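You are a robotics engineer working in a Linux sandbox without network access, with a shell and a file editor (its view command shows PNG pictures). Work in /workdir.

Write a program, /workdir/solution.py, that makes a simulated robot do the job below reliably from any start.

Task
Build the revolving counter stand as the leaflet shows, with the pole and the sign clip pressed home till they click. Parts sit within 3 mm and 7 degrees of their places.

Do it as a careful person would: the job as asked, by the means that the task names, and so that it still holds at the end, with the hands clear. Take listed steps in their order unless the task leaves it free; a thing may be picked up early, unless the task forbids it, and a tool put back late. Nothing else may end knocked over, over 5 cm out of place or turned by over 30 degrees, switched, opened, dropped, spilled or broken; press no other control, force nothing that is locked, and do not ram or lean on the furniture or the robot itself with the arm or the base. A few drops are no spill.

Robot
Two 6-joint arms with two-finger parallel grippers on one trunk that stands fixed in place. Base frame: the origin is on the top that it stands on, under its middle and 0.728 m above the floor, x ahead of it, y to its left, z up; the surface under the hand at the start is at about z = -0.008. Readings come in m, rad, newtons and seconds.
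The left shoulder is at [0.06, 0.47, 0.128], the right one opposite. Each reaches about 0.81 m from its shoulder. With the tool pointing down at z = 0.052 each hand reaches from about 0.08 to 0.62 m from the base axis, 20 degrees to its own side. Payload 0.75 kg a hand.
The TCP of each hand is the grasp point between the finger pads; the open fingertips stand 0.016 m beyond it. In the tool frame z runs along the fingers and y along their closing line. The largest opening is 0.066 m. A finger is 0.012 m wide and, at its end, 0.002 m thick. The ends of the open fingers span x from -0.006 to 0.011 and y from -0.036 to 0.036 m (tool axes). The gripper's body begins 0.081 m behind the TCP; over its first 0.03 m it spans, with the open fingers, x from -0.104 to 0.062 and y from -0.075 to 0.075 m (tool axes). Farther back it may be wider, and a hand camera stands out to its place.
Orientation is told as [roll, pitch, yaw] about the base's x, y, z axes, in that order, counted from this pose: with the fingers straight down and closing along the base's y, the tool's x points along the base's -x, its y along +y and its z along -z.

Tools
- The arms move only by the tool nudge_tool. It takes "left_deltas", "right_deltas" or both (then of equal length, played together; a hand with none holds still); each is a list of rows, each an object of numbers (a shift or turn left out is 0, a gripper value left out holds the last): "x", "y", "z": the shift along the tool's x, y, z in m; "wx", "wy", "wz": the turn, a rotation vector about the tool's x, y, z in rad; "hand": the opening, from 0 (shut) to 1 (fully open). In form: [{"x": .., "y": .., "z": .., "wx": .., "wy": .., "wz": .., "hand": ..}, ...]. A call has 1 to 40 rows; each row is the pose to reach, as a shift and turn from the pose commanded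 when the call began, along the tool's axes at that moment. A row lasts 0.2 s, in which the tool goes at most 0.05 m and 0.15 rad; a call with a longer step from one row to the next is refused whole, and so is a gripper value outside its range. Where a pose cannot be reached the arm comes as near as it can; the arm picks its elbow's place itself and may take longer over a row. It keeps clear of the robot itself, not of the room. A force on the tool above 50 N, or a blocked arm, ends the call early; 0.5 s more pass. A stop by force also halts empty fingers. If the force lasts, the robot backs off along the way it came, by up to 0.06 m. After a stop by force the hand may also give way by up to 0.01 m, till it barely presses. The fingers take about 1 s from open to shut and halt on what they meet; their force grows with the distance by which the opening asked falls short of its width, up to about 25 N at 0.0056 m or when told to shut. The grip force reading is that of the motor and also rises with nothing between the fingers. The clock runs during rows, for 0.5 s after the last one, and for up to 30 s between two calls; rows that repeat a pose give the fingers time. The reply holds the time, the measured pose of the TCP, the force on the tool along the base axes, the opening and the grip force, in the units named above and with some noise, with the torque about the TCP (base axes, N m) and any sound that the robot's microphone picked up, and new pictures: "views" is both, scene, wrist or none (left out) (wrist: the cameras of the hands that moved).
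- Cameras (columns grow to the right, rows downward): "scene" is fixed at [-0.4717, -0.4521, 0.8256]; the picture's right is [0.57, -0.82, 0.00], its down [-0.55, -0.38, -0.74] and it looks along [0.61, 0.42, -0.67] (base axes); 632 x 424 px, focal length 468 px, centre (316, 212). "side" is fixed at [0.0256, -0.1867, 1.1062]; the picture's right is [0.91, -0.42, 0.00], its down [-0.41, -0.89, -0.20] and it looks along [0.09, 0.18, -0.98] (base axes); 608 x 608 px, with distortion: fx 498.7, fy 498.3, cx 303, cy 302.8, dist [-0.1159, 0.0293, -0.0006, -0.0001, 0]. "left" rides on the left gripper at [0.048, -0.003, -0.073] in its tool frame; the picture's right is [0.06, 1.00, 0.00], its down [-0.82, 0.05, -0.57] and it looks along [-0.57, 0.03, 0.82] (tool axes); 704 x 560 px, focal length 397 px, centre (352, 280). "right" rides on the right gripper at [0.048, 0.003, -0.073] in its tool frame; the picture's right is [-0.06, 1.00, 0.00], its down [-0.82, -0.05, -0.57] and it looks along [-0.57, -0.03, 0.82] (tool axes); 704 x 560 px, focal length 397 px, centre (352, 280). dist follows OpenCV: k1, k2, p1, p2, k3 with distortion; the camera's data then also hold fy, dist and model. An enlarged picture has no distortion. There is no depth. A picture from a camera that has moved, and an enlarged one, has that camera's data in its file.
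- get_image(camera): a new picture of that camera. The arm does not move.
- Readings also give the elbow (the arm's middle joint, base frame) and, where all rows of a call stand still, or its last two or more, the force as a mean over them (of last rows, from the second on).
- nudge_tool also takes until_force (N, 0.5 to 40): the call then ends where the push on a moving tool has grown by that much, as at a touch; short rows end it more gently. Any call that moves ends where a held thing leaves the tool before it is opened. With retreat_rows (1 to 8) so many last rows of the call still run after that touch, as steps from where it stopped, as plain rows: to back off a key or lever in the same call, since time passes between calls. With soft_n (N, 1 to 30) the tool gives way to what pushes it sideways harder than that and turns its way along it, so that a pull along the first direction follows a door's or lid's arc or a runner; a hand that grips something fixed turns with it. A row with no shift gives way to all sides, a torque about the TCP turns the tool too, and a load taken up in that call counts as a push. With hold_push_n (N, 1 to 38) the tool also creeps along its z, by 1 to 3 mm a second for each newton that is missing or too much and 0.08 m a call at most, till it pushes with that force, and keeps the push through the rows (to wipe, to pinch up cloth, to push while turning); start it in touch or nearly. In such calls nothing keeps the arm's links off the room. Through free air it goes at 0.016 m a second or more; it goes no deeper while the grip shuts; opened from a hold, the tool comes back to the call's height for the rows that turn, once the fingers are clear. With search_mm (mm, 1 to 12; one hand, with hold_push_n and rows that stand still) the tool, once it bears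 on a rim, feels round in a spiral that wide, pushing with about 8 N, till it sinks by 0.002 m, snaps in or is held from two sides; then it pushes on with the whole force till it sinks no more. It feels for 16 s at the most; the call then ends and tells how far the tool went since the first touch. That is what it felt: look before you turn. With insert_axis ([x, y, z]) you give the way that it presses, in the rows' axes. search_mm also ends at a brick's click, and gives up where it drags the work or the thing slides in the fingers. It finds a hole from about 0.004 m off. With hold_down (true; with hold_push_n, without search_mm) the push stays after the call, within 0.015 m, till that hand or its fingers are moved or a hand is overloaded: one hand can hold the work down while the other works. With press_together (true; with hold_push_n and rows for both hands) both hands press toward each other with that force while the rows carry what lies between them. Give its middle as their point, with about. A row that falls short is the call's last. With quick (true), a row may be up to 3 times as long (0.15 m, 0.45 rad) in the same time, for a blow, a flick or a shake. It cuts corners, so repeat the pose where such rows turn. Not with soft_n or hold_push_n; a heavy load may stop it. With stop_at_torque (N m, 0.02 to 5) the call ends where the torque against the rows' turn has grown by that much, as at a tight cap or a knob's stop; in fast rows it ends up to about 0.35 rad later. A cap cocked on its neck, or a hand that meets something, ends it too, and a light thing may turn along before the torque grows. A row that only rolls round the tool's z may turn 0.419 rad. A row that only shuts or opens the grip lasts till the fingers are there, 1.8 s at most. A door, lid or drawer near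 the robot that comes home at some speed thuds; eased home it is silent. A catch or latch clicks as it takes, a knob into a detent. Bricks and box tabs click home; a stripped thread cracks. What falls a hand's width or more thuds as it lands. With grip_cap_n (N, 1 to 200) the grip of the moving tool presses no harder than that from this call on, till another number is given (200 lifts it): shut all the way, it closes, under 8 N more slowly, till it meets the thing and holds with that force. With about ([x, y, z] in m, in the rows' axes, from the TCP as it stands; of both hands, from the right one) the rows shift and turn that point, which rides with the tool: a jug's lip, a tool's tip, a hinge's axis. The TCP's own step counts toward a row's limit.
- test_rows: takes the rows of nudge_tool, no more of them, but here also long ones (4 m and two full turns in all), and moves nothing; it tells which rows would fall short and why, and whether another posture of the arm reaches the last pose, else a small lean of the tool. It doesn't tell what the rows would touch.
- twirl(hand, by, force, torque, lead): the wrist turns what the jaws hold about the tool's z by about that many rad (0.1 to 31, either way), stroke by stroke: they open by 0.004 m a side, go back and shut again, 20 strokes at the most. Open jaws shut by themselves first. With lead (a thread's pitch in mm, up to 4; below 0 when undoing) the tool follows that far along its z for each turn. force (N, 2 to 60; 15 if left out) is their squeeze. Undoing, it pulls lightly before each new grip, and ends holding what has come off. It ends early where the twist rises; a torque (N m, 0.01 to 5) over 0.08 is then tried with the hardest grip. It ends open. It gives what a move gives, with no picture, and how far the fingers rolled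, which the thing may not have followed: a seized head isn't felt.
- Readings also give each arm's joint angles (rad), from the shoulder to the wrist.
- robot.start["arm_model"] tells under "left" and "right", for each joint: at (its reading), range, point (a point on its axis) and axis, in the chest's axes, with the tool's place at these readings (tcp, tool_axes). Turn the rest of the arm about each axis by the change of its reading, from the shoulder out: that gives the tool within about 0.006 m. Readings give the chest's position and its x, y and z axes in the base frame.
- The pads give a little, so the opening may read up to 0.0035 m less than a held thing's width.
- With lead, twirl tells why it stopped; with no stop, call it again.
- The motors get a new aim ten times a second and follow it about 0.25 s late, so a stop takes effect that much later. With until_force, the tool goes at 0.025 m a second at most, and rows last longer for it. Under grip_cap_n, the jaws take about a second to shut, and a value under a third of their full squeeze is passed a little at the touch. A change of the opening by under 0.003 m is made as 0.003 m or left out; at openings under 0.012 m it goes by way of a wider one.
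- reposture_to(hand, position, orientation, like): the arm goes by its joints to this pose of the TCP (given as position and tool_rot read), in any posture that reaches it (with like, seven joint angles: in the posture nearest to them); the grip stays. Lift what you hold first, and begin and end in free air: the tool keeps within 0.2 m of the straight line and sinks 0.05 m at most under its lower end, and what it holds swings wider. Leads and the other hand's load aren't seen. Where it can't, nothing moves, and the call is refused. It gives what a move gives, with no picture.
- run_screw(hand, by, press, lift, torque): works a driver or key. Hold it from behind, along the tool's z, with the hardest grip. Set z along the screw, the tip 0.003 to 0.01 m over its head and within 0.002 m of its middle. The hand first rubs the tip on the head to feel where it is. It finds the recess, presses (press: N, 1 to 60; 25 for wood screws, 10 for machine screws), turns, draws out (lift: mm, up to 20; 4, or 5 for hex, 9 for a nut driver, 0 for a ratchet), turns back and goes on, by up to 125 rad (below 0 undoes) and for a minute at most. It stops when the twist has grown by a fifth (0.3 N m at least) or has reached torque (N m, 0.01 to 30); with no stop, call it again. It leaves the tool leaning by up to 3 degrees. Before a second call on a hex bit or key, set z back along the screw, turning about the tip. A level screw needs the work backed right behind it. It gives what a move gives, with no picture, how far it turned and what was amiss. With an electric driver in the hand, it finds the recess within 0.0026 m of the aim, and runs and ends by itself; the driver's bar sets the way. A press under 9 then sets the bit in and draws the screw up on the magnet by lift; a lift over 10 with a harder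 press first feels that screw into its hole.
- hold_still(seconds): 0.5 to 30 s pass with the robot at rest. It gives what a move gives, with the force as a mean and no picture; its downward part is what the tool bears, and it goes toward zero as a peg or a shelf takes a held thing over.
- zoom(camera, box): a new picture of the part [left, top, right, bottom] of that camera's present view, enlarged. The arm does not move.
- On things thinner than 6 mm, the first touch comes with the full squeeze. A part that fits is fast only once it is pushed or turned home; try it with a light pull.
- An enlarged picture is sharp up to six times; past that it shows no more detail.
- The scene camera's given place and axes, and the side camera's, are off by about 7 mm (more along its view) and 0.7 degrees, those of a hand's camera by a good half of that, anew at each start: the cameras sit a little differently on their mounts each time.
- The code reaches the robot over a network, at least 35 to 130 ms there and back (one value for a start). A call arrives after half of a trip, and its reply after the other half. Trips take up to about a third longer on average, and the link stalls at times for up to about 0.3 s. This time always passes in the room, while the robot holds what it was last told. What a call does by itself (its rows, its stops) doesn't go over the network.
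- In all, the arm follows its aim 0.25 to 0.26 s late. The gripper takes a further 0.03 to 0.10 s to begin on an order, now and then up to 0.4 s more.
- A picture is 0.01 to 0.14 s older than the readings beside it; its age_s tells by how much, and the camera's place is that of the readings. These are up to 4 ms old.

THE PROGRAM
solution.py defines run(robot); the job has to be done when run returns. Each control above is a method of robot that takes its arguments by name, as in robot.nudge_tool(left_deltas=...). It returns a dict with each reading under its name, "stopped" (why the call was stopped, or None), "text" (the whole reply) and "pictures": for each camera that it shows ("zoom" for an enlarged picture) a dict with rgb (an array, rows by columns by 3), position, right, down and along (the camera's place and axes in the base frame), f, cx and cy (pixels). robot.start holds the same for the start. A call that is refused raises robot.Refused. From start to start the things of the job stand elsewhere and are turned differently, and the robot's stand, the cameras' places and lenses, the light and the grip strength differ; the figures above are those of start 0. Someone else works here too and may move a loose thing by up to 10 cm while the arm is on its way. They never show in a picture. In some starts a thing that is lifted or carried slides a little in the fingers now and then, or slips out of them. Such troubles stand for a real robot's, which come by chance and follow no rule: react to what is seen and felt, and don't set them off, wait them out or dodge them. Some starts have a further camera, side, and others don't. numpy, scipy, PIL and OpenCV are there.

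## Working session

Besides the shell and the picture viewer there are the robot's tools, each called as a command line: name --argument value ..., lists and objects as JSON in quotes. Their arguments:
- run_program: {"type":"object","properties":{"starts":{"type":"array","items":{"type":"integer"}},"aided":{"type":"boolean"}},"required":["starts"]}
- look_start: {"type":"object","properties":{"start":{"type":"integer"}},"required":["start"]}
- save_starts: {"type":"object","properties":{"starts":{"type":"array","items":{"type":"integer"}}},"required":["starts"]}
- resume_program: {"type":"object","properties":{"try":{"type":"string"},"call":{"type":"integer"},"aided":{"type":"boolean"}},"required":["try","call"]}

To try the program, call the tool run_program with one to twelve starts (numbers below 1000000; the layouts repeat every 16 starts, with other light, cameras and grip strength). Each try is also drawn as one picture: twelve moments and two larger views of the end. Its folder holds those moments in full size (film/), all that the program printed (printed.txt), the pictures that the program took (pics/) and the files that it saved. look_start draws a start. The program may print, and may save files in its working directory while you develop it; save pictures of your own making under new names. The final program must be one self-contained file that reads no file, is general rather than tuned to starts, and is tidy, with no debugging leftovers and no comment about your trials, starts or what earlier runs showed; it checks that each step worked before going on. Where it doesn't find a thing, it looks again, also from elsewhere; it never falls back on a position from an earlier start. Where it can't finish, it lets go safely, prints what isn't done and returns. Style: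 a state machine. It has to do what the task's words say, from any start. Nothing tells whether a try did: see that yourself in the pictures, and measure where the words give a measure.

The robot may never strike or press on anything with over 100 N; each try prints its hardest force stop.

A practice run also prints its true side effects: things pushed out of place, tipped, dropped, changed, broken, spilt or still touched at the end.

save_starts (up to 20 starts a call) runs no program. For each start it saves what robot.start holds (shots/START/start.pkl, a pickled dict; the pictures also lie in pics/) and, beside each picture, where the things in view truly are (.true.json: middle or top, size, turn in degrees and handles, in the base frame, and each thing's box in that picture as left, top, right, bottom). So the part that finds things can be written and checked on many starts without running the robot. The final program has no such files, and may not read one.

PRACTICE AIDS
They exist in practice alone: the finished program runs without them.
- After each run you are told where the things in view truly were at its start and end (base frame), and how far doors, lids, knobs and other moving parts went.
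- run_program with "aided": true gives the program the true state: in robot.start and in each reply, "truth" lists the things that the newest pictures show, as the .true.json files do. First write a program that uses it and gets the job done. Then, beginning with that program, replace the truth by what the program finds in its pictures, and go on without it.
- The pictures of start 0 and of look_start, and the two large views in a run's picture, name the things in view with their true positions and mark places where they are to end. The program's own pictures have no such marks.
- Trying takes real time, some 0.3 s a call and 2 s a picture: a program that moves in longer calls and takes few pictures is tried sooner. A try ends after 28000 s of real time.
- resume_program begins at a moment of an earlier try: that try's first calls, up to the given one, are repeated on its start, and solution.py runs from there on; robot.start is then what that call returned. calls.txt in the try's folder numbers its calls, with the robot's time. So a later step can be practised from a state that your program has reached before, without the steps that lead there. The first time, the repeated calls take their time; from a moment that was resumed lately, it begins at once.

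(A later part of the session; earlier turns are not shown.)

```bash
cd /workdir/dev; cat src/s30_vision.py src/s40_chain.py src/s50_belief.py
```

```text
# ---------------------------------------------------------------- fitting shapes to pictures

def ramp(x, low, high):
    return np.clip((x - low) / (high - low), 0, 1)


def colour_fit(rgb):
    """How well colours agree with each of the paints, from 0 to 1, along a new last axis."""
    r, g, b = rgb[..., 0] + 8, rgb[..., 1] + 8, rgb[..., 2] + 8
    top = np.maximum(np.maximum(r, g), b)
    low = np.minimum(np.minimum(r, g), b)
    return np.stack([np.ones_like(r),
                     ramp(r / g / np.maximum(g / b, 1) ** 0.6, 1.14, 1.36),
                     ramp(top, 50, 110) * ramp(low / top, 0.55, 0.75),
                     ramp(-top, -170, -115) * ramp(low / top, 0.5, 0.7),
                     ramp(g / b, 1.5, 2.1) * ramp(g / r, 0.5, 0.62),
                     ramp(r / b, 1.15, 1.45) * ramp(g / r, 0.5, 0.6) * ramp(r / g, 0.95, 1.05),
                     ramp(top, 45, 75)], -1)


class View:
    """A picture and its lens; pose is the camera's place as the robot reads it."""

    def __init__(self, picture):
        self.rgb = picture["rgb"]
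        self.focal = np.array([picture["f"], picture.get("fy", picture["f"])], float)
        self.centre = np.array([picture["cx"], picture["cy"]], float) - 0.5
        self.dist = picture.get("dist")
        u, _, v = np.linalg.svd(np.array([picture["right"], picture["down"], picture["along"]], float).T)
        self.pose = frame(u @ v, picture["position"])
        self.size = np.array(self.rgb.shape[1::-1])
        self.smooth = cv2.GaussianBlur(self.rgb.astype(np.float32), (0, 0), 0.8)

    def project(self, points):
        xy = points[..., :2] / np.maximum(points[..., 2:], 1e-4)
        if self.dist is not None:
            r2 = np.minimum(np.sum(xy ** 2, -1, keepdims=True), 1.5)
            xy = xy * (1 + self.dist[0] * r2 + self.dist[1] * r2 ** 2)
        return xy * self.focal + self.centre

    def ray(self, pixel):
        seen = (np.asarray(pixel, float) - self.centre) / self.focal
        xy = seen
        for _ in range(5 if self.dist is not None else 0):
            r2 = np.sum(xy ** 2, -1, keepdims=True)
            xy = seen / (1 + self.dist[0] * r2 + self.dist[1] * r2 ** 2)
        return np.concatenate([xy, np.ones(xy.shape[:-1] + (1,))], -1)

    def holds(self, pixels, margin=4):
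        return np.all((pixels > margin) & (pixels < self.size - 1 - margin), -1)

    def sample(self, pixels, image=None):
        grid = pixels.reshape(len(pixels), -1, 2).astype(np.float32)
        image = self.smooth if image is None else image
        values = cv2.remap(image, grid[..., 0], grid[..., 1], cv2.INTER_LINEAR, borderMode=cv2.BORDER_REPLICATE)
        return values.reshape(pixels.shape[:-1] + (-1,))


class Trace:
    """The visible edge samples of a shape at a pose in the camera's frame, and how they move with that pose."""

    def __init__(self, view, shape, pose, scale, blockers=()):
        eye = inv(pose)[:3, 3] / scale
        points, tangent, normal, on, rim = shape.outline(eye)
        placed = apply(pose, points * scale)
        on &= placed[:, 2] > 0.02
        index = np.flatnonzero(on)
        index = index[~hidden(points[index], eye, shape.solids)]
        self.unhidden = len(index)
        index = index[view.holds(view.project(placed[index]))]
        index = index[~hidden(placed[index], np.zeros(3), blockers)]
        self.index, self.points, self.rim = index, placed[index], rim[index]
        self.colour, self.weight = shape.samples[index, 14].astype(int), shape.samples[index, 15]
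        self.pixels = view.project(self.points)
        along = unit(view.project(self.points + tangent[index] @ pose[:3, :3].T * 1e-5) - self.pixels)
        outward = view.project(self.points + normal[index] @ pose[:3, :3].T * 1e-5) - self.pixels
        across = np.c_[-along[:, 1], along[:, 0]]
        self.along = along
        self.across = across * np.where(np.sum(across * outward, 1) < 0, -1, 1)[:, None]
        shift = np.stack([view.project(self.points + axis * 1e-6) - self.pixels for axis in np.eye(3)], -1) / 1e-6
        self.motion = np.concatenate([shift, np.cross((self.points - pose[:3, 3])[:, None], shift)], -1)
        self.slope = np.einsum("ni,nij->nj", self.across, self.motion)
        self.pixel_size = self.points[:, 2] / view.focal[0]
        self.blur = np.hypot(0.45, np.where(self.rim, 0.03 * MM, 0.03 * MM + 0.35 * shape.samples[index, 12])
                             / self.pixel_size)

    def edges(self, view, reach):
        """The offsets of the few best edges across each sample within reach pixels, their strengths and merits."""
        steps = np.arange(-reach - 3, reach + 4)
        span = np.clip(0.45 * MM / self.pixel_size, 0.7, 3.0)[:, None, None] * np.arange(-2, 3)[:, None]
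        grid = (self.pixels[:, None, None] + steps[:, None, None] * self.across[:, None, None]
                + (span * self.along[:, None])[:, None])
        profile = view.sample(grid).mean(2)
        paint = np.take_along_axis(colour_fit(profile), self.colour[:, None, None], 2)[..., 0]
        level = np.log(profile + 25)
        change = level[:, 2:] - level[:, :-2]
        grey = change.mean(2)
        strength = np.sqrt(grey ** 2 + 2.0 * np.sum((change - grey[..., None]) ** 2, 2))
        left, middle, right = strength[:, 1:-3], strength[:, 2:-2], strength[:, 3:-1]
        peak = (middle >= left) & (middle > right) & view.holds(grid[:, 3:-3, 2], 1)
        fine = 0.5 * (left - right) / np.minimum(left - 2 * middle + right, -1e-9)
        inside = np.maximum(paint[:, :-6], paint[:, 1:-5])
        value = np.where(peak, middle * (0.25 + 0.75 * inside), 0)
        best = np.argsort(-value, 1)[:, :5]
        offset = np.take_along_axis(steps[3:-3] + np.clip(fine, -0.5, 0.5), best, 1)
        sure = peak * ramp(middle, 0.5 * EDGE_FLOOR, 2.5 * EDGE_FLOOR) * (0.4 + 0.6 * ramp(inside, 0, 0.6))
        return offset, np.take_along_axis(value, best, 1), np.take_along_axis(sure, best, 1)


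class Fit:
    """A pose in the camera's frame, what the edges alone tell about it, and the share of the edges that were found."""

    def __init__(self, pose, scale):
        self.pose, self.scale = pose, scale
        self.info = self.pull = None
        self.share, self.count, self.unhidden = 0.0, 0, 0


EDGE_FLOOR = 0.035


def refine(view, shape, pose, scale, prior, prior_cov, screens, windows):
    """Draw the shape's edges onto the picture's edges, in ever narrower windows (pixels)."""
    prior_info, fit = np.linalg.inv(prior_cov), Fit(pose, scale)
    for window in windows:
        trace = Trace(view, shape, fit.pose, scale, screens)
        if len(trace.index) < 8:
            return Fit(pose, scale)
        width = np.maximum(window, 2.2 * trace.blur)
        offset, value, sure = trace.edges(view, int(2.5 * width.max()) + 1)
        start, step = gap(fit.pose, prior), np.zeros(6)
        for narrowing in (1.0, 1.0, 0.8, 0.6, 0.5):
            miss = offset - (trace.slope @ step)[:, None]
            scope = np.maximum(width * narrowing, 2.0 * trace.blur)
            near = np.exp(-0.5 * (miss / scope[:, None]) ** 2)
            pick = np.argmax(np.sqrt(value) * near, 1)[:, None]
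            miss, near, found = (np.take_along_axis(a, pick, 1)[:, 0] for a in (miss, near, sure))
            trust = trace.weight * found * near / (trace.blur ** 2 + (0.25 * scope) ** 2)
            info, pull = trace.slope.T @ (trace.slope * trust[:, None]), trace.slope.T @ (trust * miss)
            change = np.linalg.solve(info + prior_info, pull - prior_info @ (start + step))
            step += change
        agree = found * np.exp(-0.5 * (miss / (2.2 * trace.blur)) ** 2)
        fit.pose, fit.info, fit.pull = stepped(fit.pose, step), info, pull - info @ change
        fit.share, fit.count, fit.unhidden = agree @ trace.weight / trace.weight.sum(), len(agree), trace.unhidden
    return fit


def edge_maps(view, shrink):
    """Edge strength by direction, and the fit of the paints, in a picture shrunk by a factor."""
    small = cv2.resize(view.smooth, None, fx=1 / shrink, fy=1 / shrink, interpolation=cv2.INTER_AREA)
    level = np.log(small + 25)
    grey = level.mean(2, keepdims=True)
    level = np.concatenate([grey, 1.4 * (level - grey)], 2)
    dx, dy = cv2.Sobel(level, cv2.CV_32F, 1, 0, scale=0.25), cv2.Sobel(level, cv2.CV_32F, 0, 1, scale=0.25)
    xx, yy, xy = np.sum(dx * dx, 2), np.sum(dy * dy, 2), np.sum(dx * dy, 2)
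    direction = 0.5 * np.arctan2(2 * xy, xx - yy)
    strength = (xx + yy) / (xx + yy + (2.5 * EDGE_FLOOR) ** 2)
    maps = [cv2.GaussianBlur(strength * np.maximum(np.cos(2 * direction - k * np.pi / 4), 0) ** 2, (0, 0), 0.9)
            for k in range(8)]
    return np.array(maps), np.moveaxis(colour_fit(small), -1, 0)


def overlay_score(trace, chosen, pixels, maps, shrink):
    """How well the chosen samples overlie edges of their direction and colour, for each set of their places."""
    (edges, paints), across = maps, trace.across[chosen]
    weight = trace.weight[chosen] * np.where(trace.rim[chosen], 1, 0.6)
    bins = np.round(np.arctan2(across[:, 1], across[:, 0]) * 8 / np.pi).astype(int) % 8
    spots, limit = (pixels + 0.5) / shrink - 0.5, np.array(edges.shape[:0:-1]) - 1
    at = np.clip(np.round(spots).astype(int), 0, limit)
    inner = np.clip(np.round(spots - 1.2 * across).astype(int), 0, limit)
    value = edges[bins, at[..., 1], at[..., 0]] * (0.3 + 0.7 * paints[trace.colour[chosen], inner[..., 1], inner[..., 0]])
    return value @ weight / weight.sum()


def search(view, shape, guess, scale, cov, screens):
    """The few poses around a guess at which the shape's edges best overlie the picture's, and how coarsely."""
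    trace = Trace(view, shape, guess, scale, screens)
    if len(trace.index) < 8:
        return [], 1
    root = np.linalg.cholesky(cov)
    chosen = np.unique(np.linspace(0, len(trace.index) - 1, 120).astype(int))
    motion = trace.motion[chosen] @ root
    effect = np.einsum("nij,nik->jk", motion, motion) / len(chosen)
    shrink = float(np.clip(np.sqrt(np.trace(effect) / 2) / 5, 1, max(1, np.ptp(trace.pixels, axis=0).max() / 45)))
    maps = edge_maps(view, shrink)
    sizes, axes = np.linalg.eigh(effect / shrink ** 2)
    sizes = np.sqrt(np.maximum(sizes, 1e-9))
    random = np.random.default_rng(1)
    draws = np.vstack([np.zeros(6), 1.3 * random.standard_normal((4000, 6))])
    for width, count in ((2.0, 40), (1.2, 24), (0.7, 12), (0.4, 8), (0, 3)):
        pixels = trace.pixels[chosen] + (draws @ motion.reshape(-1, 6).T).reshape(len(draws), -1, 2)
        scores = overlay_score(trace, chosen, pixels, maps, shrink) - 0.002 * np.sum(draws ** 2, 1)
        pool, leaders = draws[np.argsort(-scores)[:600]], []
        while len(pool) and len(leaders) < count:
            leaders.append(pool[0])
            pool = pool[np.linalg.norm((pool - pool[0]) @ axes * sizes, axis=1) > 2.0]
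        leaders = np.array(leaders)
        jitter = random.standard_normal((len(leaders), 1500 // count, 6)) * np.minimum(width / sizes, 0.7)
        draws = np.vstack([leaders, (leaders[:, None] + jitter @ axes.T).reshape(-1, 6)])
    return [stepped(guess, root @ draw) for draw in leaders], shrink


def locate(view, shape, guess, scale, cov, screens=()):
    """Search around the guess, and refine the best finds."""
    poses, shrink = search(view, shape, guess, scale, cov, screens)
    windows = [w for w in (2.5 * shrink, 1.5 * shrink, shrink) if w > 2] + [2, 1.5]
    fits = [refine(view, shape, pose, scale, guess, cov, screens, windows) for pose in poses + [guess]]
    return max(fits, key=lambda fit: fit.share - 0.004 * gap(fit.pose, guess) @ np.linalg.solve(cov, gap(fit.pose, guess)))


# ---------------------------------------------------------------- kinematics

def spin(axis, angles):
    """Rotations about the y (1) or z (2) axis, for any array of angles."""
    i, j = (axis + 1) % 3, (axis + 2) % 3
    result = np.zeros(np.shape(angles) + (3, 3))
    result[..., axis, axis] = 1
    result[..., i, i] = result[..., j, j] = np.cos(angles)
    result[..., j, i] = np.sin(angles)
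    result[..., i, j] = -result[..., j, i]
    return result


class Chain:
    """An arm with a turning base, shoulder, elbow and three-axis wrist; stretched straight up at zero angles."""

    AXES = (2, 1, 1, 2, 1, 2)

    def __init__(self, start, side):
        model = start["arm_model"][side]
        self.slots = [k for k, axis in enumerate(model["axis"]) if np.any(axis)]
        axis, point, at, limits = (np.array(model[key])[self.slots] for key in ("axis", "point", "at", "range"))
        forearm, hand = point[4] - point[2], np.array(model["tcp"]) - point[4]
        self.signs = np.sign([axis[0] @ EZ, 1, 1, axis[3] @ forearm, 1, axis[5] @ hand])
        self.low, self.high = np.sort(limits * self.signs[:, None], 1).T
        self.shoulder = point[1] + np.round(start["chest position"], 3)
        self.upper = (spin(2, self.signs[0] * at[0]) @ spin(1, at[1])).T @ (point[2] - point[1]) * [1, 0, 1]
        self.forearm, self.hand = np.linalg.norm(forearm), np.linalg.norm(hand)

    def links(self, q):
        """The axes of the six links, and the elbow, the wrist and the TCP; q may be an array of postures."""
        axes = [spin(2, q[..., 0])]
        for k in range(1, 6):
            axes.append(axes[-1] @ spin(self.AXES[k], q[..., k]))
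        elbow = self.shoulder + axes[1] @ self.upper
        wrist = elbow + axes[2][..., 2] * self.forearm
        return axes, elbow, wrist, wrist + axes[5][..., 2] * self.hand

    def pose(self, q):
        axes, _, _, tcp = self.links(q)
        return frame(axes[5], tcp)

    def joints(self, q):
        """The direction of each joint's axis and a point on it."""
        axes, elbow, wrist, _ = self.links(q)
        return (np.array([a[:, k] for a, k in zip(axes, self.AXES)]),
                np.array([self.shoulder, self.shoulder, elbow, wrist, wrist, wrist]))

    def jacobian(self, q, point):
        axes, origins = self.joints(q)
        return np.vstack([np.cross(axes, point - origins).T, axes.T])

    def weight_torque(self, q):
        """Roughly the torque of the arm's own weight about each joint."""
        axes, origins = self.joints(q)
        centres = ((origins[1] + origins[2]) / 2, (origins[2] + origins[3]) / 2, origins[3] + 0.35 * self.hand * axes[5])
        torque = np.zeros(6)
        for centre, weight, joints in zip(centres, (8.0, 8.0, 11.0), (2, 3, 5)):
            torque[:joints] += np.sum(np.cross(centre - origins, -weight * EZ) * axes, 1)[:joints]
        return torque

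    def solve(self, pose):
        """The elbow-up posture for a tool pose, or None where the wrist is out of reach."""
        wrist = pose[:3, 3] - pose[:3, 2] * self.hand - self.shoulder
        upper, span = np.linalg.norm(self.upper), np.linalg.norm(wrist)
        bend = (span ** 2 - upper ** 2 - self.forearm ** 2) / (2 * upper * self.forearm)
        if abs(bend) > 1:
            return None
        bend, offset = np.arccos(bend), np.arctan2(self.upper[0], self.upper[2])
        lean = np.arctan2(np.hypot(*wrist[:2]), wrist[2]) - np.arctan2(self.forearm * np.sin(bend),
                                                                      upper + self.forearm * np.cos(bend))
        q = np.array([heading(wrist), lean - offset, bend + offset, 0, 0, 0])
        rest = (spin(2, q[0]) @ spin(1, q[1] + q[2])).T @ pose[:3, :3]
        q[3:] = heading(rest[:, 2]), np.arccos(np.clip(rest[2, 2], -1, 1)), np.arctan2(rest[2, 1], -rest[2, 0])
        return q

    def slack(self, q):
        """The least angle left to a joint's stop, a stretched elbow or a straight wrist."""
        return min((q - self.low).min(), (self.high - q).min(), q[2] - 0.55, q[4] - 0.2)


# ---------------------------------------------------------------- what the robot believes

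class Belief:
    """One Kalman filter over the things' poses, their common scale, the joints' errors and the cameras' mounts."""

    def __init__(self):
        self.cov, self.members = np.zeros((1, 1)) + 0.05 ** 2, []
        self.scale = 1.0

    def enrol(self, member, size):
        count = len(self.cov)
        self.cov = np.pad(self.cov, (0, size))
        self.members.append(member)
        return slice(count, count + size)

    def reset(self, slot, cov):
        self.cov[slot, :] = self.cov[:, slot] = 0
        self.cov[slot, slot] = cov

    def relation(self, node, other):
        """The node's pose in the frame of another, and how that pose changes with the state."""
        pose, base = node.pose, other.pose
        slope = np.kron(np.eye(2), base[:3, :3].T) @ (node.motion(pose[:3, 3]) - other.motion(pose[:3, 3]))
        return inv(base) @ pose, slope

    def doubt(self, node, other):
        slope = self.relation(node, other)[1]
        return slope @ self.cov @ slope.T

    def expected(self, node, camera, scale):
        """Where a shape drawn at the given scale would seem to be; the fingers have no kind and no scale."""
        pose, slope = self.relation(node, camera)
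        if node.kind:
            pose[:3, 3] *= scale / self.scale
            slope[:3, 0] -= pose[:3, 3]
        return pose, slope

    def weigh(self, node, camera, fit):
        """A fit as information and pull, tempered by what a model of edges cannot know."""
        pose, slope = self.expected(node, camera, fit.scale)
        ray, distance = unit(pose[:3, 3]), np.linalg.norm(pose[:3, 3])
        floor = spread(0.05 + 0.6 * distance, 0.25)
        floor[:3, :3] += np.outer(ray, ray) * (0.004 * distance) ** 2
        temper = np.linalg.inv(6 * np.eye(6) + fit.info @ floor)
        return slope, temper @ fit.info, temper @ (fit.info @ gap(fit.pose, pose) + fit.pull)

    def surprise(self, node, camera, fit):
        """About how many standard deviations the fit lies from what was expected."""
        slope, info, pull = self.weigh(node, camera, fit)
        cov = slope @ self.cov @ slope.T
        miss = np.linalg.solve(np.eye(6) + info @ cov, pull)
        return float(np.sqrt(max(miss @ cov @ miss, 0)))

    def update(self, node, camera, fit):
        prior, total = self.cov, np.zeros(len(self.cov))
        for _ in range(3):
            slope, info, pull = self.weigh(node, camera, fit)
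            gain = prior @ slope.T @ np.linalg.inv(np.eye(6) + info @ slope @ prior @ slope.T)
            change = gain @ (pull + info @ slope @ total) - total
            total += change
            self.scale *= 1 + change[0]
            for member in self.members:
                member.correct(change[member.slot])
        cov = prior - gain @ info @ slope @ prior
        self.cov = (cov + cov.T) / 2


class Node:
    """A pose, estimated relative to what carries it; slack tells how it may have stirred there unseen."""

    def __init__(self, belief, kind, parent, local, cov, slack=None):
        self.belief, self.kind, self.slot = belief, kind, belief.enrol(self, 6)
        self.attach(parent, local, cov, slack)

    def attach(self, parent, local, cov, slack=None):
        self.parent, self.local, self.slack = parent, local, cov if slack is None else slack
        self.lost = False
        self.belief.reset(self.slot, cov)

    def lineage(self):
        """This thing and the things that bear it."""
        return [self] + (self.parent.lineage() if self.parent.kind else [])

    def loosen(self, times=1.0):
        self.belief.cov[self.slot, self.slot] += self.slack * times ** 2

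    def correct(self, change):
        self.local = stepped(self.local, change)

    @property
    def pose(self):
        return self.local if self.parent is None else self.parent.pose @ self.local

    def motion(self, point):
        """How a point that rides on this node moves, and how the node turns, with the filter's state."""
        if self.parent is None:
            slope, axes = np.zeros((6, len(self.belief.cov))), np.eye(3)
        else:
            slope, axes = self.parent.motion(point), self.parent.pose[:3, :3]
        slope[:, self.slot] = np.block([[axes, np.cross(axes.T, point - self.pose[:3, 3]).T],
                                        [np.zeros((3, 3)), axes]])
        return slope


class Camera(Node):
    """A camera on an arm, or fixed in the room; shift and turn say how far it may be from where it is given."""

    def __init__(self, belief, link, name, arm, shift, turn):
        self.link, self.name, self.lens = link, name, View(link.start["pictures"][name])
        mount = inv(arm.chain.pose(arm.motors)) @ self.lens.pose if arm else self.lens.pose
        super().__init__(belief, None, arm, mount, turned_spread(spread(shift, turn), mount[:3, :3]))

    def picture(self, point=None, radius=1.0):
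        """A new picture; enlarged around a ball in the room, unless that ball fills most of the view."""
        lens = self.lens
        if point is not None:
            spot = apply(inv(self.pose), point)
            size = lens.size * max(2 * radius / max(spot[2], 1e-3) * lens.focal[1] / lens.size[1], 1 / 6)
            if size[0] < 0.8 * lens.size[0]:
                corner = np.clip(lens.project(spot) - size / 2, 0, lens.size - size)
                box = np.r_[corner, corner + size].astype(int).tolist()
                return View(self.link.call("zoom", camera=self.name, box=box)["pictures"]["zoom"])
        return View(self.link.call("get_image", camera=self.name)["pictures"][self.name])
```

```bash
cd /workdir/dev; cat src/s55_arm.py src/s60_plan.py src/s68_grips.py
```

```text
# ---------------------------------------------------------------- driving a soft arm

FULL_OPENING = 0.066
SLIP = np.array([2.6, 4.0, 4.5, 7.5, 6.0, 4.5]) * 1e-3
SCATTER = np.array([1.2, 2.0, 2.0, 2.0, 2.2, 2.0]) * 1e-3
STIFFNESS = np.array([270.0, 270.0, 230.0, 70.0, 110.0, 35.0])
PLAY = np.array([1.0, 1.2, 1.2, 2.0, 2.0, 2.5]) * 1e-3


class Setback(Exception):
    """A step did not work out."""


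class Link:
    """The robot's controls, with refusals turned into setbacks; notes when something is heard to click."""

    def __init__(self, robot):
        self.robot, self.start, self.clicked = robot, robot.start, False

    def call(self, control, **arguments):
        try:
            reply = getattr(self.robot, control)(**arguments)
        except self.robot.Refused as refusal:
            raise Setback(f"{control} was refused: {refusal}") from None
        self.clicked |= any(sound in str(reply.get("heard")) for sound in ("click", "snap"))
        return reply


class Arm:
    """One arm. Postures are the links' true angles: the motors' readings plus errors that the filter learns."""

    def __init__(self, link, side, belief):
        self.link, self.side, self.belief, self.chain = link, side, belief, Chain(link.start, side)
        self.slot, self.terms = belief.enrol(self, 18), np.zeros((3, 6))
        belief.reset(self.slot, np.diag(np.r_[np.full(6, 1.8 * DEG), np.array([0, 1.5, 1.5, 12, 12, 0]) * 1e-3,
                                              PLAY] ** 2))
        self.motors = self.command = self.held = self.kind = None
        self.learned = np.zeros((3, 6))
        self.read(link.start)
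        self.camera = Camera(belief, link, side, self, (2.5, 2.5, 5), 0.3)

    # the arm as a member of the filter

    def errors(self, q):
        return self.terms[0] + self.terms[1] * self.chain.weight_torque(q) + self.terms[2]

    def correct(self, change):
        self.terms += change.reshape(3, 6)

    @property
    def posture(self):
        return self.motors + self.errors(self.motors)

    @property
    def pose(self):
        return self.chain.pose(self.posture)

    def motion(self, point):
        slope, jacobian = np.zeros((6, len(self.belief.cov))), self.chain.jacobian(self.posture, point)
        slope[:, self.slot] = np.hstack([jacobian, jacobian * self.chain.weight_torque(self.motors), jacobian])
        return slope

    def read(self, reply):
        """Take in a reply: the coarse joint readings are refined by the finer reading of the tool's pose."""
        side = self.side
        q = np.array(reply[side + "_joint angles"])[self.chain.slots] * self.chain.signs
        told = frame(Rotation.from_euler("xyz", reply[side + "_tool_rot"]).as_matrix() @ TOOL_DOWN,
                     reply[side + "_position"])
        pose, trust = self.chain.pose(q), np.array([5, 5, 5, 0.5, 0.5, 0.5]) ** 2
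        jacobian = self.chain.jacobian(q, pose[:3, 3])
        q = q + np.linalg.solve(jacobian.T * trust @ jacobian + np.eye(6), jacobian.T * trust @ gap(told, pose))
        if self.motors is not None:
            kept = np.exp(-np.abs(q - self.motors).sum() / 1.5)
            play = slice(self.slot.stop - 6, self.slot.stop)
            self.terms[2] *= kept
            self.belief.cov[play, :] *= kept
            self.belief.cov[:, play] *= kept
            self.belief.cov[play, play] += np.diag(PLAY ** 2) * (1 - kept ** 2)
        self.motors, self.opening = q, reply[side + "_width"]
        self.force = np.array(reply[side + "_contact_force"])

    # moving

    def lag(self, q, way):
        """How far a motor's aim must lead for it to come to rest at q, moving the given way (or not at all)."""
        torque = self.chain.weight_torque(q)
        sag = np.array([0, -2.86, -1.47, -7.5, -2.6, 0]) * torque
        friction = np.array([2.9, 7.55, 6.24, 2.6, 5.4, 3.7]) + np.array([0, 1.37, 0.4, 0, 0, 0]) * np.abs(torque)
        return (sag + way * friction) * 1e-3 + self.learned[way.astype(int), np.arange(6)]

    def synchronise(self):
        """Give the motors an aim that is known, right where the arm stands."""
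        command = self.motors + self.lag(self.motors, np.zeros(6))
        pose, like = self.chain.pose(command), np.zeros(7)
        like[self.chain.slots] = command * self.chain.signs
        turn = Rotation.from_matrix(pose[:3, :3] @ TOOL_DOWN).as_euler("xyz")
        self.read(self.link.call("reposture_to", hand=self.side, position=pose[:3, 3].tolist(),
                                 orientation=turn.tolist(), like=like.tolist()))
        self.command = command

    def send(self, commands, opening=None):
        """Play aims for the motors, one a row, with rows put in where a step would be too long."""
        queue = []
        for before, after in zip([self.command] + list(commands), commands):
            step = gap(self.chain.pose(after), self.chain.pose(before))
            count = int(max(np.linalg.norm(step[:3]) / 0.045, np.linalg.norm(step[3:]) / 0.135)) + 1
            queue += list(np.linspace(before, after, count + 1)[1:])
        while queue:
            origin, rows = inv(self.chain.pose(self.command)), []
            while queue and len(rows) < 40:
                step = gap(origin @ self.chain.pose(queue[0]), np.eye(4))
                if np.linalg.norm(step[3:]) > 2.8:
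                    break
                rows.append(dict(zip(("x", "y", "z", "wx", "wy", "wz"), step.tolist())))
                if opening is not None:
                    rows[-1]["hand"] = min(opening / FULL_OPENING, 1.0)
                last = queue.pop(0)
            reply = self.link.call("nudge_tool", **{self.side + "_deltas": rows})
            self.read(reply)
            self.command = last
            if reply["stopped"] or "out of reach" in reply["text"]:
                self.command = self.motors
                if "now the measured one" not in reply["text"]:
                    self.synchronise()
                raise Setback(f"the {self.side} arm was {reply['stopped'] or 'short of its aim'}")

    def learn(self, way, before):
        rest = self.command - self.motors - self.lag(self.motors, way)
        stuck = np.abs(self.motors - before) < 1.2e-3
        change = np.clip(np.where(stuck, way * 1e-3, 0.3 * rest), -2e-3, 2e-3) * np.abs(way)
        self.learned[way.astype(int), np.arange(6)] += change
        self.learned[1:] = np.clip(self.learned[1:], -8e-3, 8e-3)
        self.learned[0] = self.learned[1:].mean(0)

    def follow(self, postures, opening=None, free=True):
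        """Go through postures, one a row, leading each joint by its friction."""
        before = anchor = self.motors
        way, commands = np.zeros(6), []
        for posture in postures:
            q = posture - self.errors(posture - self.terms[0])
            going = (np.abs(q - anchor) > 0.6 * SLIP) | ((q - anchor) * way > 0)
            way, anchor = np.where(going, np.sign(q - anchor), way), np.where(going, q, anchor)
            commands.append(anchor + self.lag(q, way))
        self.send(commands, opening)
        if free:
            self.learn(way * (np.abs(anchor - before) > 3 * SLIP), before)

    def travel(self, corners, opening=None, pace=0.032):
        """Go through postures along straight lines in the joints, easing in and out."""
        corners = [self.posture] + list(corners)
        dense = np.vstack([np.linspace(a, b, 25)[:-1] for a, b in zip(corners, corners[1:])] + [corners[-1]])
        steps = np.diff(dense, axis=0)
        axes, _, _, tcp = self.chain.links(dense)
        turns = np.linalg.norm(np.diff(axes[5], axis=0), axis=(1, 2)) / np.sqrt(2)
        effort = np.max([np.linalg.norm(np.diff(tcp, axis=0), axis=1) / pace, turns / 0.12,
                         np.abs(steps).max(1) / 0.16], 0)
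        clock = np.r_[0, np.cumsum(effort + 1e-9)]
        count = int(clock[-1]) + 3
        rate = np.minimum(np.minimum(np.arange(count) + 1, count - np.arange(count)), 3)
        times = np.cumsum(rate) / rate.sum() * clock[-1]
        self.follow(np.array([np.interp(times, clock, column) for column in dense.T]).T, opening)

    def reach(self, pose):
        posture = self.chain.solve(pose)
        if posture is None or self.chain.slack(posture) < -0.1:
            raise Setback(f"a pose is out of the {self.side} arm's reach")
        return posture

    def glide(self, goal, pace=0.012, opening=None, free=True):
        """Take the tool to a pose along a straight line."""
        start = self.pose
        step = gap(goal, start)
        count = int(max(np.linalg.norm(step[:3]) / pace, np.linalg.norm(step[3:]) / 0.1)) + 1
        self.follow([self.reach(stepped(start, step * k / count)) for k in range(1, count + 1)], opening, free)

    def miss(self, goal, point):
        """The step that a point on the tool, and the tool's turn, still have to make."""
        pose = self.pose
        return np.r_[apply(goal, point) - apply(pose, point), rotvec(goal[:3, :3] @ pose[:3, :3].T)]

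    def nudge(self, goal, point, tolerance, push=0.0, free=True):
        """One small step toward a pose. Joints break loose in jumps, so only those move that are worth the risk."""
        q, where = self.motors, apply(self.pose, point)
        jacobian = self.chain.jacobian(self.posture, where)
        scaled, miss = tolerance @ jacobian, tolerance @ self.miss(goal, point)
        best, lowest = None, np.inf
        for code in range(1, 64):
            chosen = np.array([code >> k & 1 for k in range(6)], bool)
            step, loose = np.zeros(6), chosen.copy()
            while loose.any():
                step[loose] = 0
                step[loose] = np.linalg.solve(scaled[:, loose].T @ scaled[:, loose] + 900 * np.eye(loose.sum()),
                                              scaled[:, loose].T @ (miss - scaled @ step))
                k = np.argmin(np.where(loose, np.abs(step) / SLIP, np.inf))
                if abs(step[k]) >= SLIP[k]:
                    break
                step[k], loose[k] = np.copysign(SLIP[k], step[k]), False
            cost = np.sum((miss - scaled @ step) ** 2) + 0.5 * np.sum((scaled * SCATTER * chosen) ** 2)
            if cost < lowest:
                best, lowest = step, cost
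        load = jacobian[:3].T @ (-EZ * push) / STIFFNESS
        way = np.sign(np.where((best == 0) & (np.abs(load) > SLIP), load, best))
        self.send([q + best + self.lag(q + best, way) + load])
        if free:
            self.learn(way, q)

    def settle(self, goal, point, tolerance, tries=8):
        """Nudge until the pose is met within the tolerances, which widen a little with each try."""
        for k in range(tries):
            if np.abs(tolerance @ self.miss(goal, point)).max() < 1 + 0.6 * k / tries:
                return
            self.nudge(goal, point, tolerance)

    def fingers(self, opening):
        self.send([self.command], opening)


# ---------------------------------------------------------------- keeping clear

def lump(pose, centre, half, radius):
    """A rounded box as an obstacle."""
    return pose[:3, :3], apply(pose, centre), np.array(half, float), radius


def bar(a, b, radius):
    a, b = np.array(a, float), np.array(b, float)
    return lump(frame(turn_onto(EZ, b - a), (a + b) / 2), (0, 0, 0), EZ * np.linalg.norm(b - a) / 2, radius)


def hand_balls(opening):
    """Balls (x, y, z, radius) that enclose the gripper in the tool's frame."""
    balls = [(0, 0, -200, 42), (0, 0, -165, 38), (0, 0, -130, 38), (-78, 0, -108, 33), (-42, 0, -115, 33),
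             (51, 0, -80, 14), (32, 0, -100, 24), (0, 50, -100, 28), (0, -50, -100, 28)]
    for back, radius in ((76, 24), (50, 17), (30, 12), (15, 8), (4, 5)):
        balls += [(3.4 - 0.07 * back, side * (opening / MM / 2 + 1 + 0.26 * back), 16 - back, radius)
                  for side in (-1, 1)]
    return np.array(balls) * MM


def load_balls(kind, local, scale):
    """Balls that enclose a held thing, in the tool's frame."""
    balls = []
    for centre, half, radius in kind.bulk:
        spans = [np.linspace(-h, h, 1 + int(np.ceil(2 * h / 0.024))) if h > 0.004 else [0] for h in half]
        points = centre + np.stack(np.meshgrid(*spans), -1).reshape(-1, 3)
        balls.append(np.c_[apply(local, points * scale), np.full(len(points), radius + 0.002)])
    return np.vstack(balls)


def arm_balls(chain, postures, balls):
    """The centres of the balls of the arm's links and of the given ones on the tool, and all their radii."""
    axes, elbow, wrist, tcp = chain.links(postures)
    links = [elbow + (wrist - elbow) * share for share in (0, 0.2, 0.4, 0.6, 0.8)]
    centres = np.concatenate([np.stack(links, -2), tcp[..., None, :] + balls[:, :3] @ np.swapaxes(axes[5], -1, -2)], -2)
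    return centres, np.r_[0.05, 0.04, 0.035, 0.04, 0.04, balls[:, 3]]


class Space:
    """The room as one arm has to keep clear of it, with given balls on its tool."""

    def __init__(self, chain, balls, obstacles, floor):
        self.chain, self.balls, self.obstacles, self.floor = chain, balls, obstacles, floor

    def clearance(self, postures):
        centres, radii = arm_balls(self.chain, np.asarray(postures), self.balls)
        least = centres[..., 2] - self.floor
        for axes, centre, half, radius in self.obstacles:
            beyond = np.maximum(np.abs((centres - centre) @ axes) - half, 0)
            least = np.minimum(least, np.sqrt(np.einsum("...i,...i", beyond, beyond)) - radius)
        return (least - radii).min(-1)

    def route(self, start, goal, random, margin=0.025):
        """Postures to pass on a clear way to the goal: the shortest of many tried, with up to two corners."""
        ends = np.clip(self.clearance([start, goal]) - 0.003, None, margin)
        weights = np.array([0.4, 0.4, 0.35, 0.1, 0.15, 0.05])

        def shortfall(routes, samples):
            shares = np.linspace(0, 1, samples)[:, None]
            postures = routes[:, :-1, None] * (1 - shares) + routes[:, 1:, None] * shares
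            needed = np.minimum(ends[0] + 0.25 * np.linalg.norm((postures - start) * weights, axis=-1),
                                ends[1] + 0.25 * np.linalg.norm((postures - goal) * weights, axis=-1))
            return (np.minimum(needed, margin) - self.clearance(postures)).max((1, 2))

        for shares, width in (([], 0), ([0.5], 0.2), ([0.25, 0.75], 0.2), ([0.15, 0.85], 0.35), ([0.1, 0.9], 0.6)):
            count = 400 if shares else 1
            corners = (start + np.outer(shares, goal - start)
                       + random.standard_normal((count, len(shares), 6)) * width * [0.8, 1, 1, 0.5, 0.8, 0.5])
            corners = np.clip(corners, np.maximum(self.chain.low + 0.08, [-9, -9, 0.6, -9, 0.25, -9]),
                              self.chain.high - 0.08)
            routes = np.concatenate([np.tile(start, (count, 1, 1)), corners, np.tile(goal, (count, 1, 1))], 1)
            routes = routes[np.argsort(np.linalg.norm(np.diff(routes, axis=1) * weights, axis=2).sum(1))]
            for batch in np.array_split(routes, 1 + count // 50):
                for route in batch[shortfall(batch, 7) < 0]:
                    if shortfall(route[None], 60)[0] < 0:
                        return route[1:]
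        raise Setback("no clear way was found")


# ---------------------------------------------------------------- how each part is held and where it goes

FINGERTIP = np.array([3.4, 0, 16]) * MM


class Method:
    """How a part is handled; lengths in millimetres at nominal size, angles in degrees.

    point, bite: the point of the part that is gripped, and how far the fingertips reach past it
    azimuth, tilts: the fingers' lean in the part's frame, up to its symmetry
    width, gap: the width that is gripped, and the room that the open fingers leave on each side
    hover: how far back along the fingers the hand first looks at the part
    base, seat: the kind that takes the part, and the part's place on it
    tip, travel: the point that goes in first, and its way from the mouth to the seat
    shift, turn: how exactly the part has to be lined up over the mouth, in its own axes
    probe: the steps in which the mouth is felt for
    play: how far the part may lie from its seat once it is let go, as a shift and a turn
    """

    def __init__(self, point, bite, azimuth, tilts, width, gap, hover, base, seat, tip, travel, shift, turn, probe,
                 play, clicks=False):
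        self.point, self.seat, self.tip, self.probe = np.array([point, seat, tip, (*probe, 0)]) * MM
        self.bite, self.width, self.gap, self.hover, self.travel = np.array([bite, width, gap, hover, travel]) * MM
        self.azimuth, self.tilts = azimuth * DEG, np.array(tilts) * DEG
        self.base, self.shift, self.turn, self.clicks = base, np.array(shift), np.array(turn), clicks
        self.play = spread(*play)

    def grip(self, scale, turn, tilt):
        """The tool's pose in the part's frame."""
        axes = tool_axes(self.azimuth, tilt)
        return upright((0, 0, 0), turn) @ frame(axes, self.point * scale - axes @ (FINGERTIP - EZ * self.bite))


METHODS = {
    POLE: Method(point=(0, 0, SHOULDER + 11), bite=6, azimuth=0, tilts=(3,), width=14, gap=14, hover=100,
                 base=FOOT, seat=(0, 0, BOSS_TOP - SPIGOT), tip=(0, 0, 0), travel=SPIGOT,
                 shift=(0.7, 0.7, 2), turn=(0.8, 0.8, 10), probe=(1.8, 1.8),
                 play=((0.3, 0.3, 0.7), (0.3, 0.3, 0)), clicks=True),
    RING: Method(point=(0, 0, 8), bite=4.5, azimuth=0, tilts=(22, 12, 2), width=32, gap=9, hover=45,
                 base=POLE, seat=(0, 0, SHOULDER), tip=(0, 0, 0), travel=POLE_TOP - SHOULDER,
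                 shift=(0.8, 0.8, 2), turn=(1, 1, 10), probe=(1.5, 1.5), play=((0.3, 0.3, 1), (0.7, 0.7, 0))),
    HUB: Method(point=(-21.5, 0, 16), bite=6, azimuth=0, tilts=(22, 14, 6), width=20.8, gap=8, hover=50,
                base=POLE, seat=(0, 0, SHOULDER + RING_HEIGHT), tip=(0, 0, 0),
                travel=POLE_TOP - SHOULDER - RING_HEIGHT,
                shift=(0.8, 0.8, 2), turn=(0.7, 0.7, 5), probe=(1.5, 1.5), play=((0.3, 0.3, 1), (0.7, 0.7, 3))),
    HOOK: Method(point=(0.5, 0, 10), bite=5, azimuth=180, tilts=(32, 24, 40, 16), width=18, gap=7, hover=45,
                 base=HUB, seat=(POCKET, 0, HUB_HEIGHT), tip=(0, 0, -TANG), travel=TANG,
                 shift=(0.5, 0.5, 1.2), turn=(1, 1, 1.2), probe=(0.8, 0.8), play=((0.3, 0.3, 1), (1.5, 1.5, 1))),
    CLIP: Method(point=(0, 0, 28.5), bite=5, azimuth=0, tilts=(40, 32, 24), width=11, gap=9, hover=45,
                 base=POLE, seat=(0, 0, POLE_TOP - CLIP_BORE), tip=(0, 0, 0), travel=CLIP_BORE,
                 shift=(0.8, 0.8, 2), turn=(0.8, 0.8, 2), probe=(1.6, 1.6),
                 play=((0.3, 0.3, 1), (0.7, 0.7, 2)), clicks=True),
    CARD: Method(point=(-40, 0, 35), bite=8, azimuth=0, tilts=(55, 48, 40), width=2.5, gap=12, hover=45,
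                 base=CLIP, seat=(0, 0, SLOT_FLOOR), tip=(0, 0, 0), travel=CLIP_TOP - SLOT_FLOOR,
                 shift=(0.6, 0.35, 1.2), turn=(1, 1, 0.6), probe=(0, 0.7), play=((2, 0.3, 1), (2, 0.7, 0.7))),
}
RIGHT_HANDED = (HOOK, CLIP, CARD)


def symmetries(kind):
    period = kind.period or 15 * DEG
    return np.arange(0, 2 * np.pi - 0.01, period)
```

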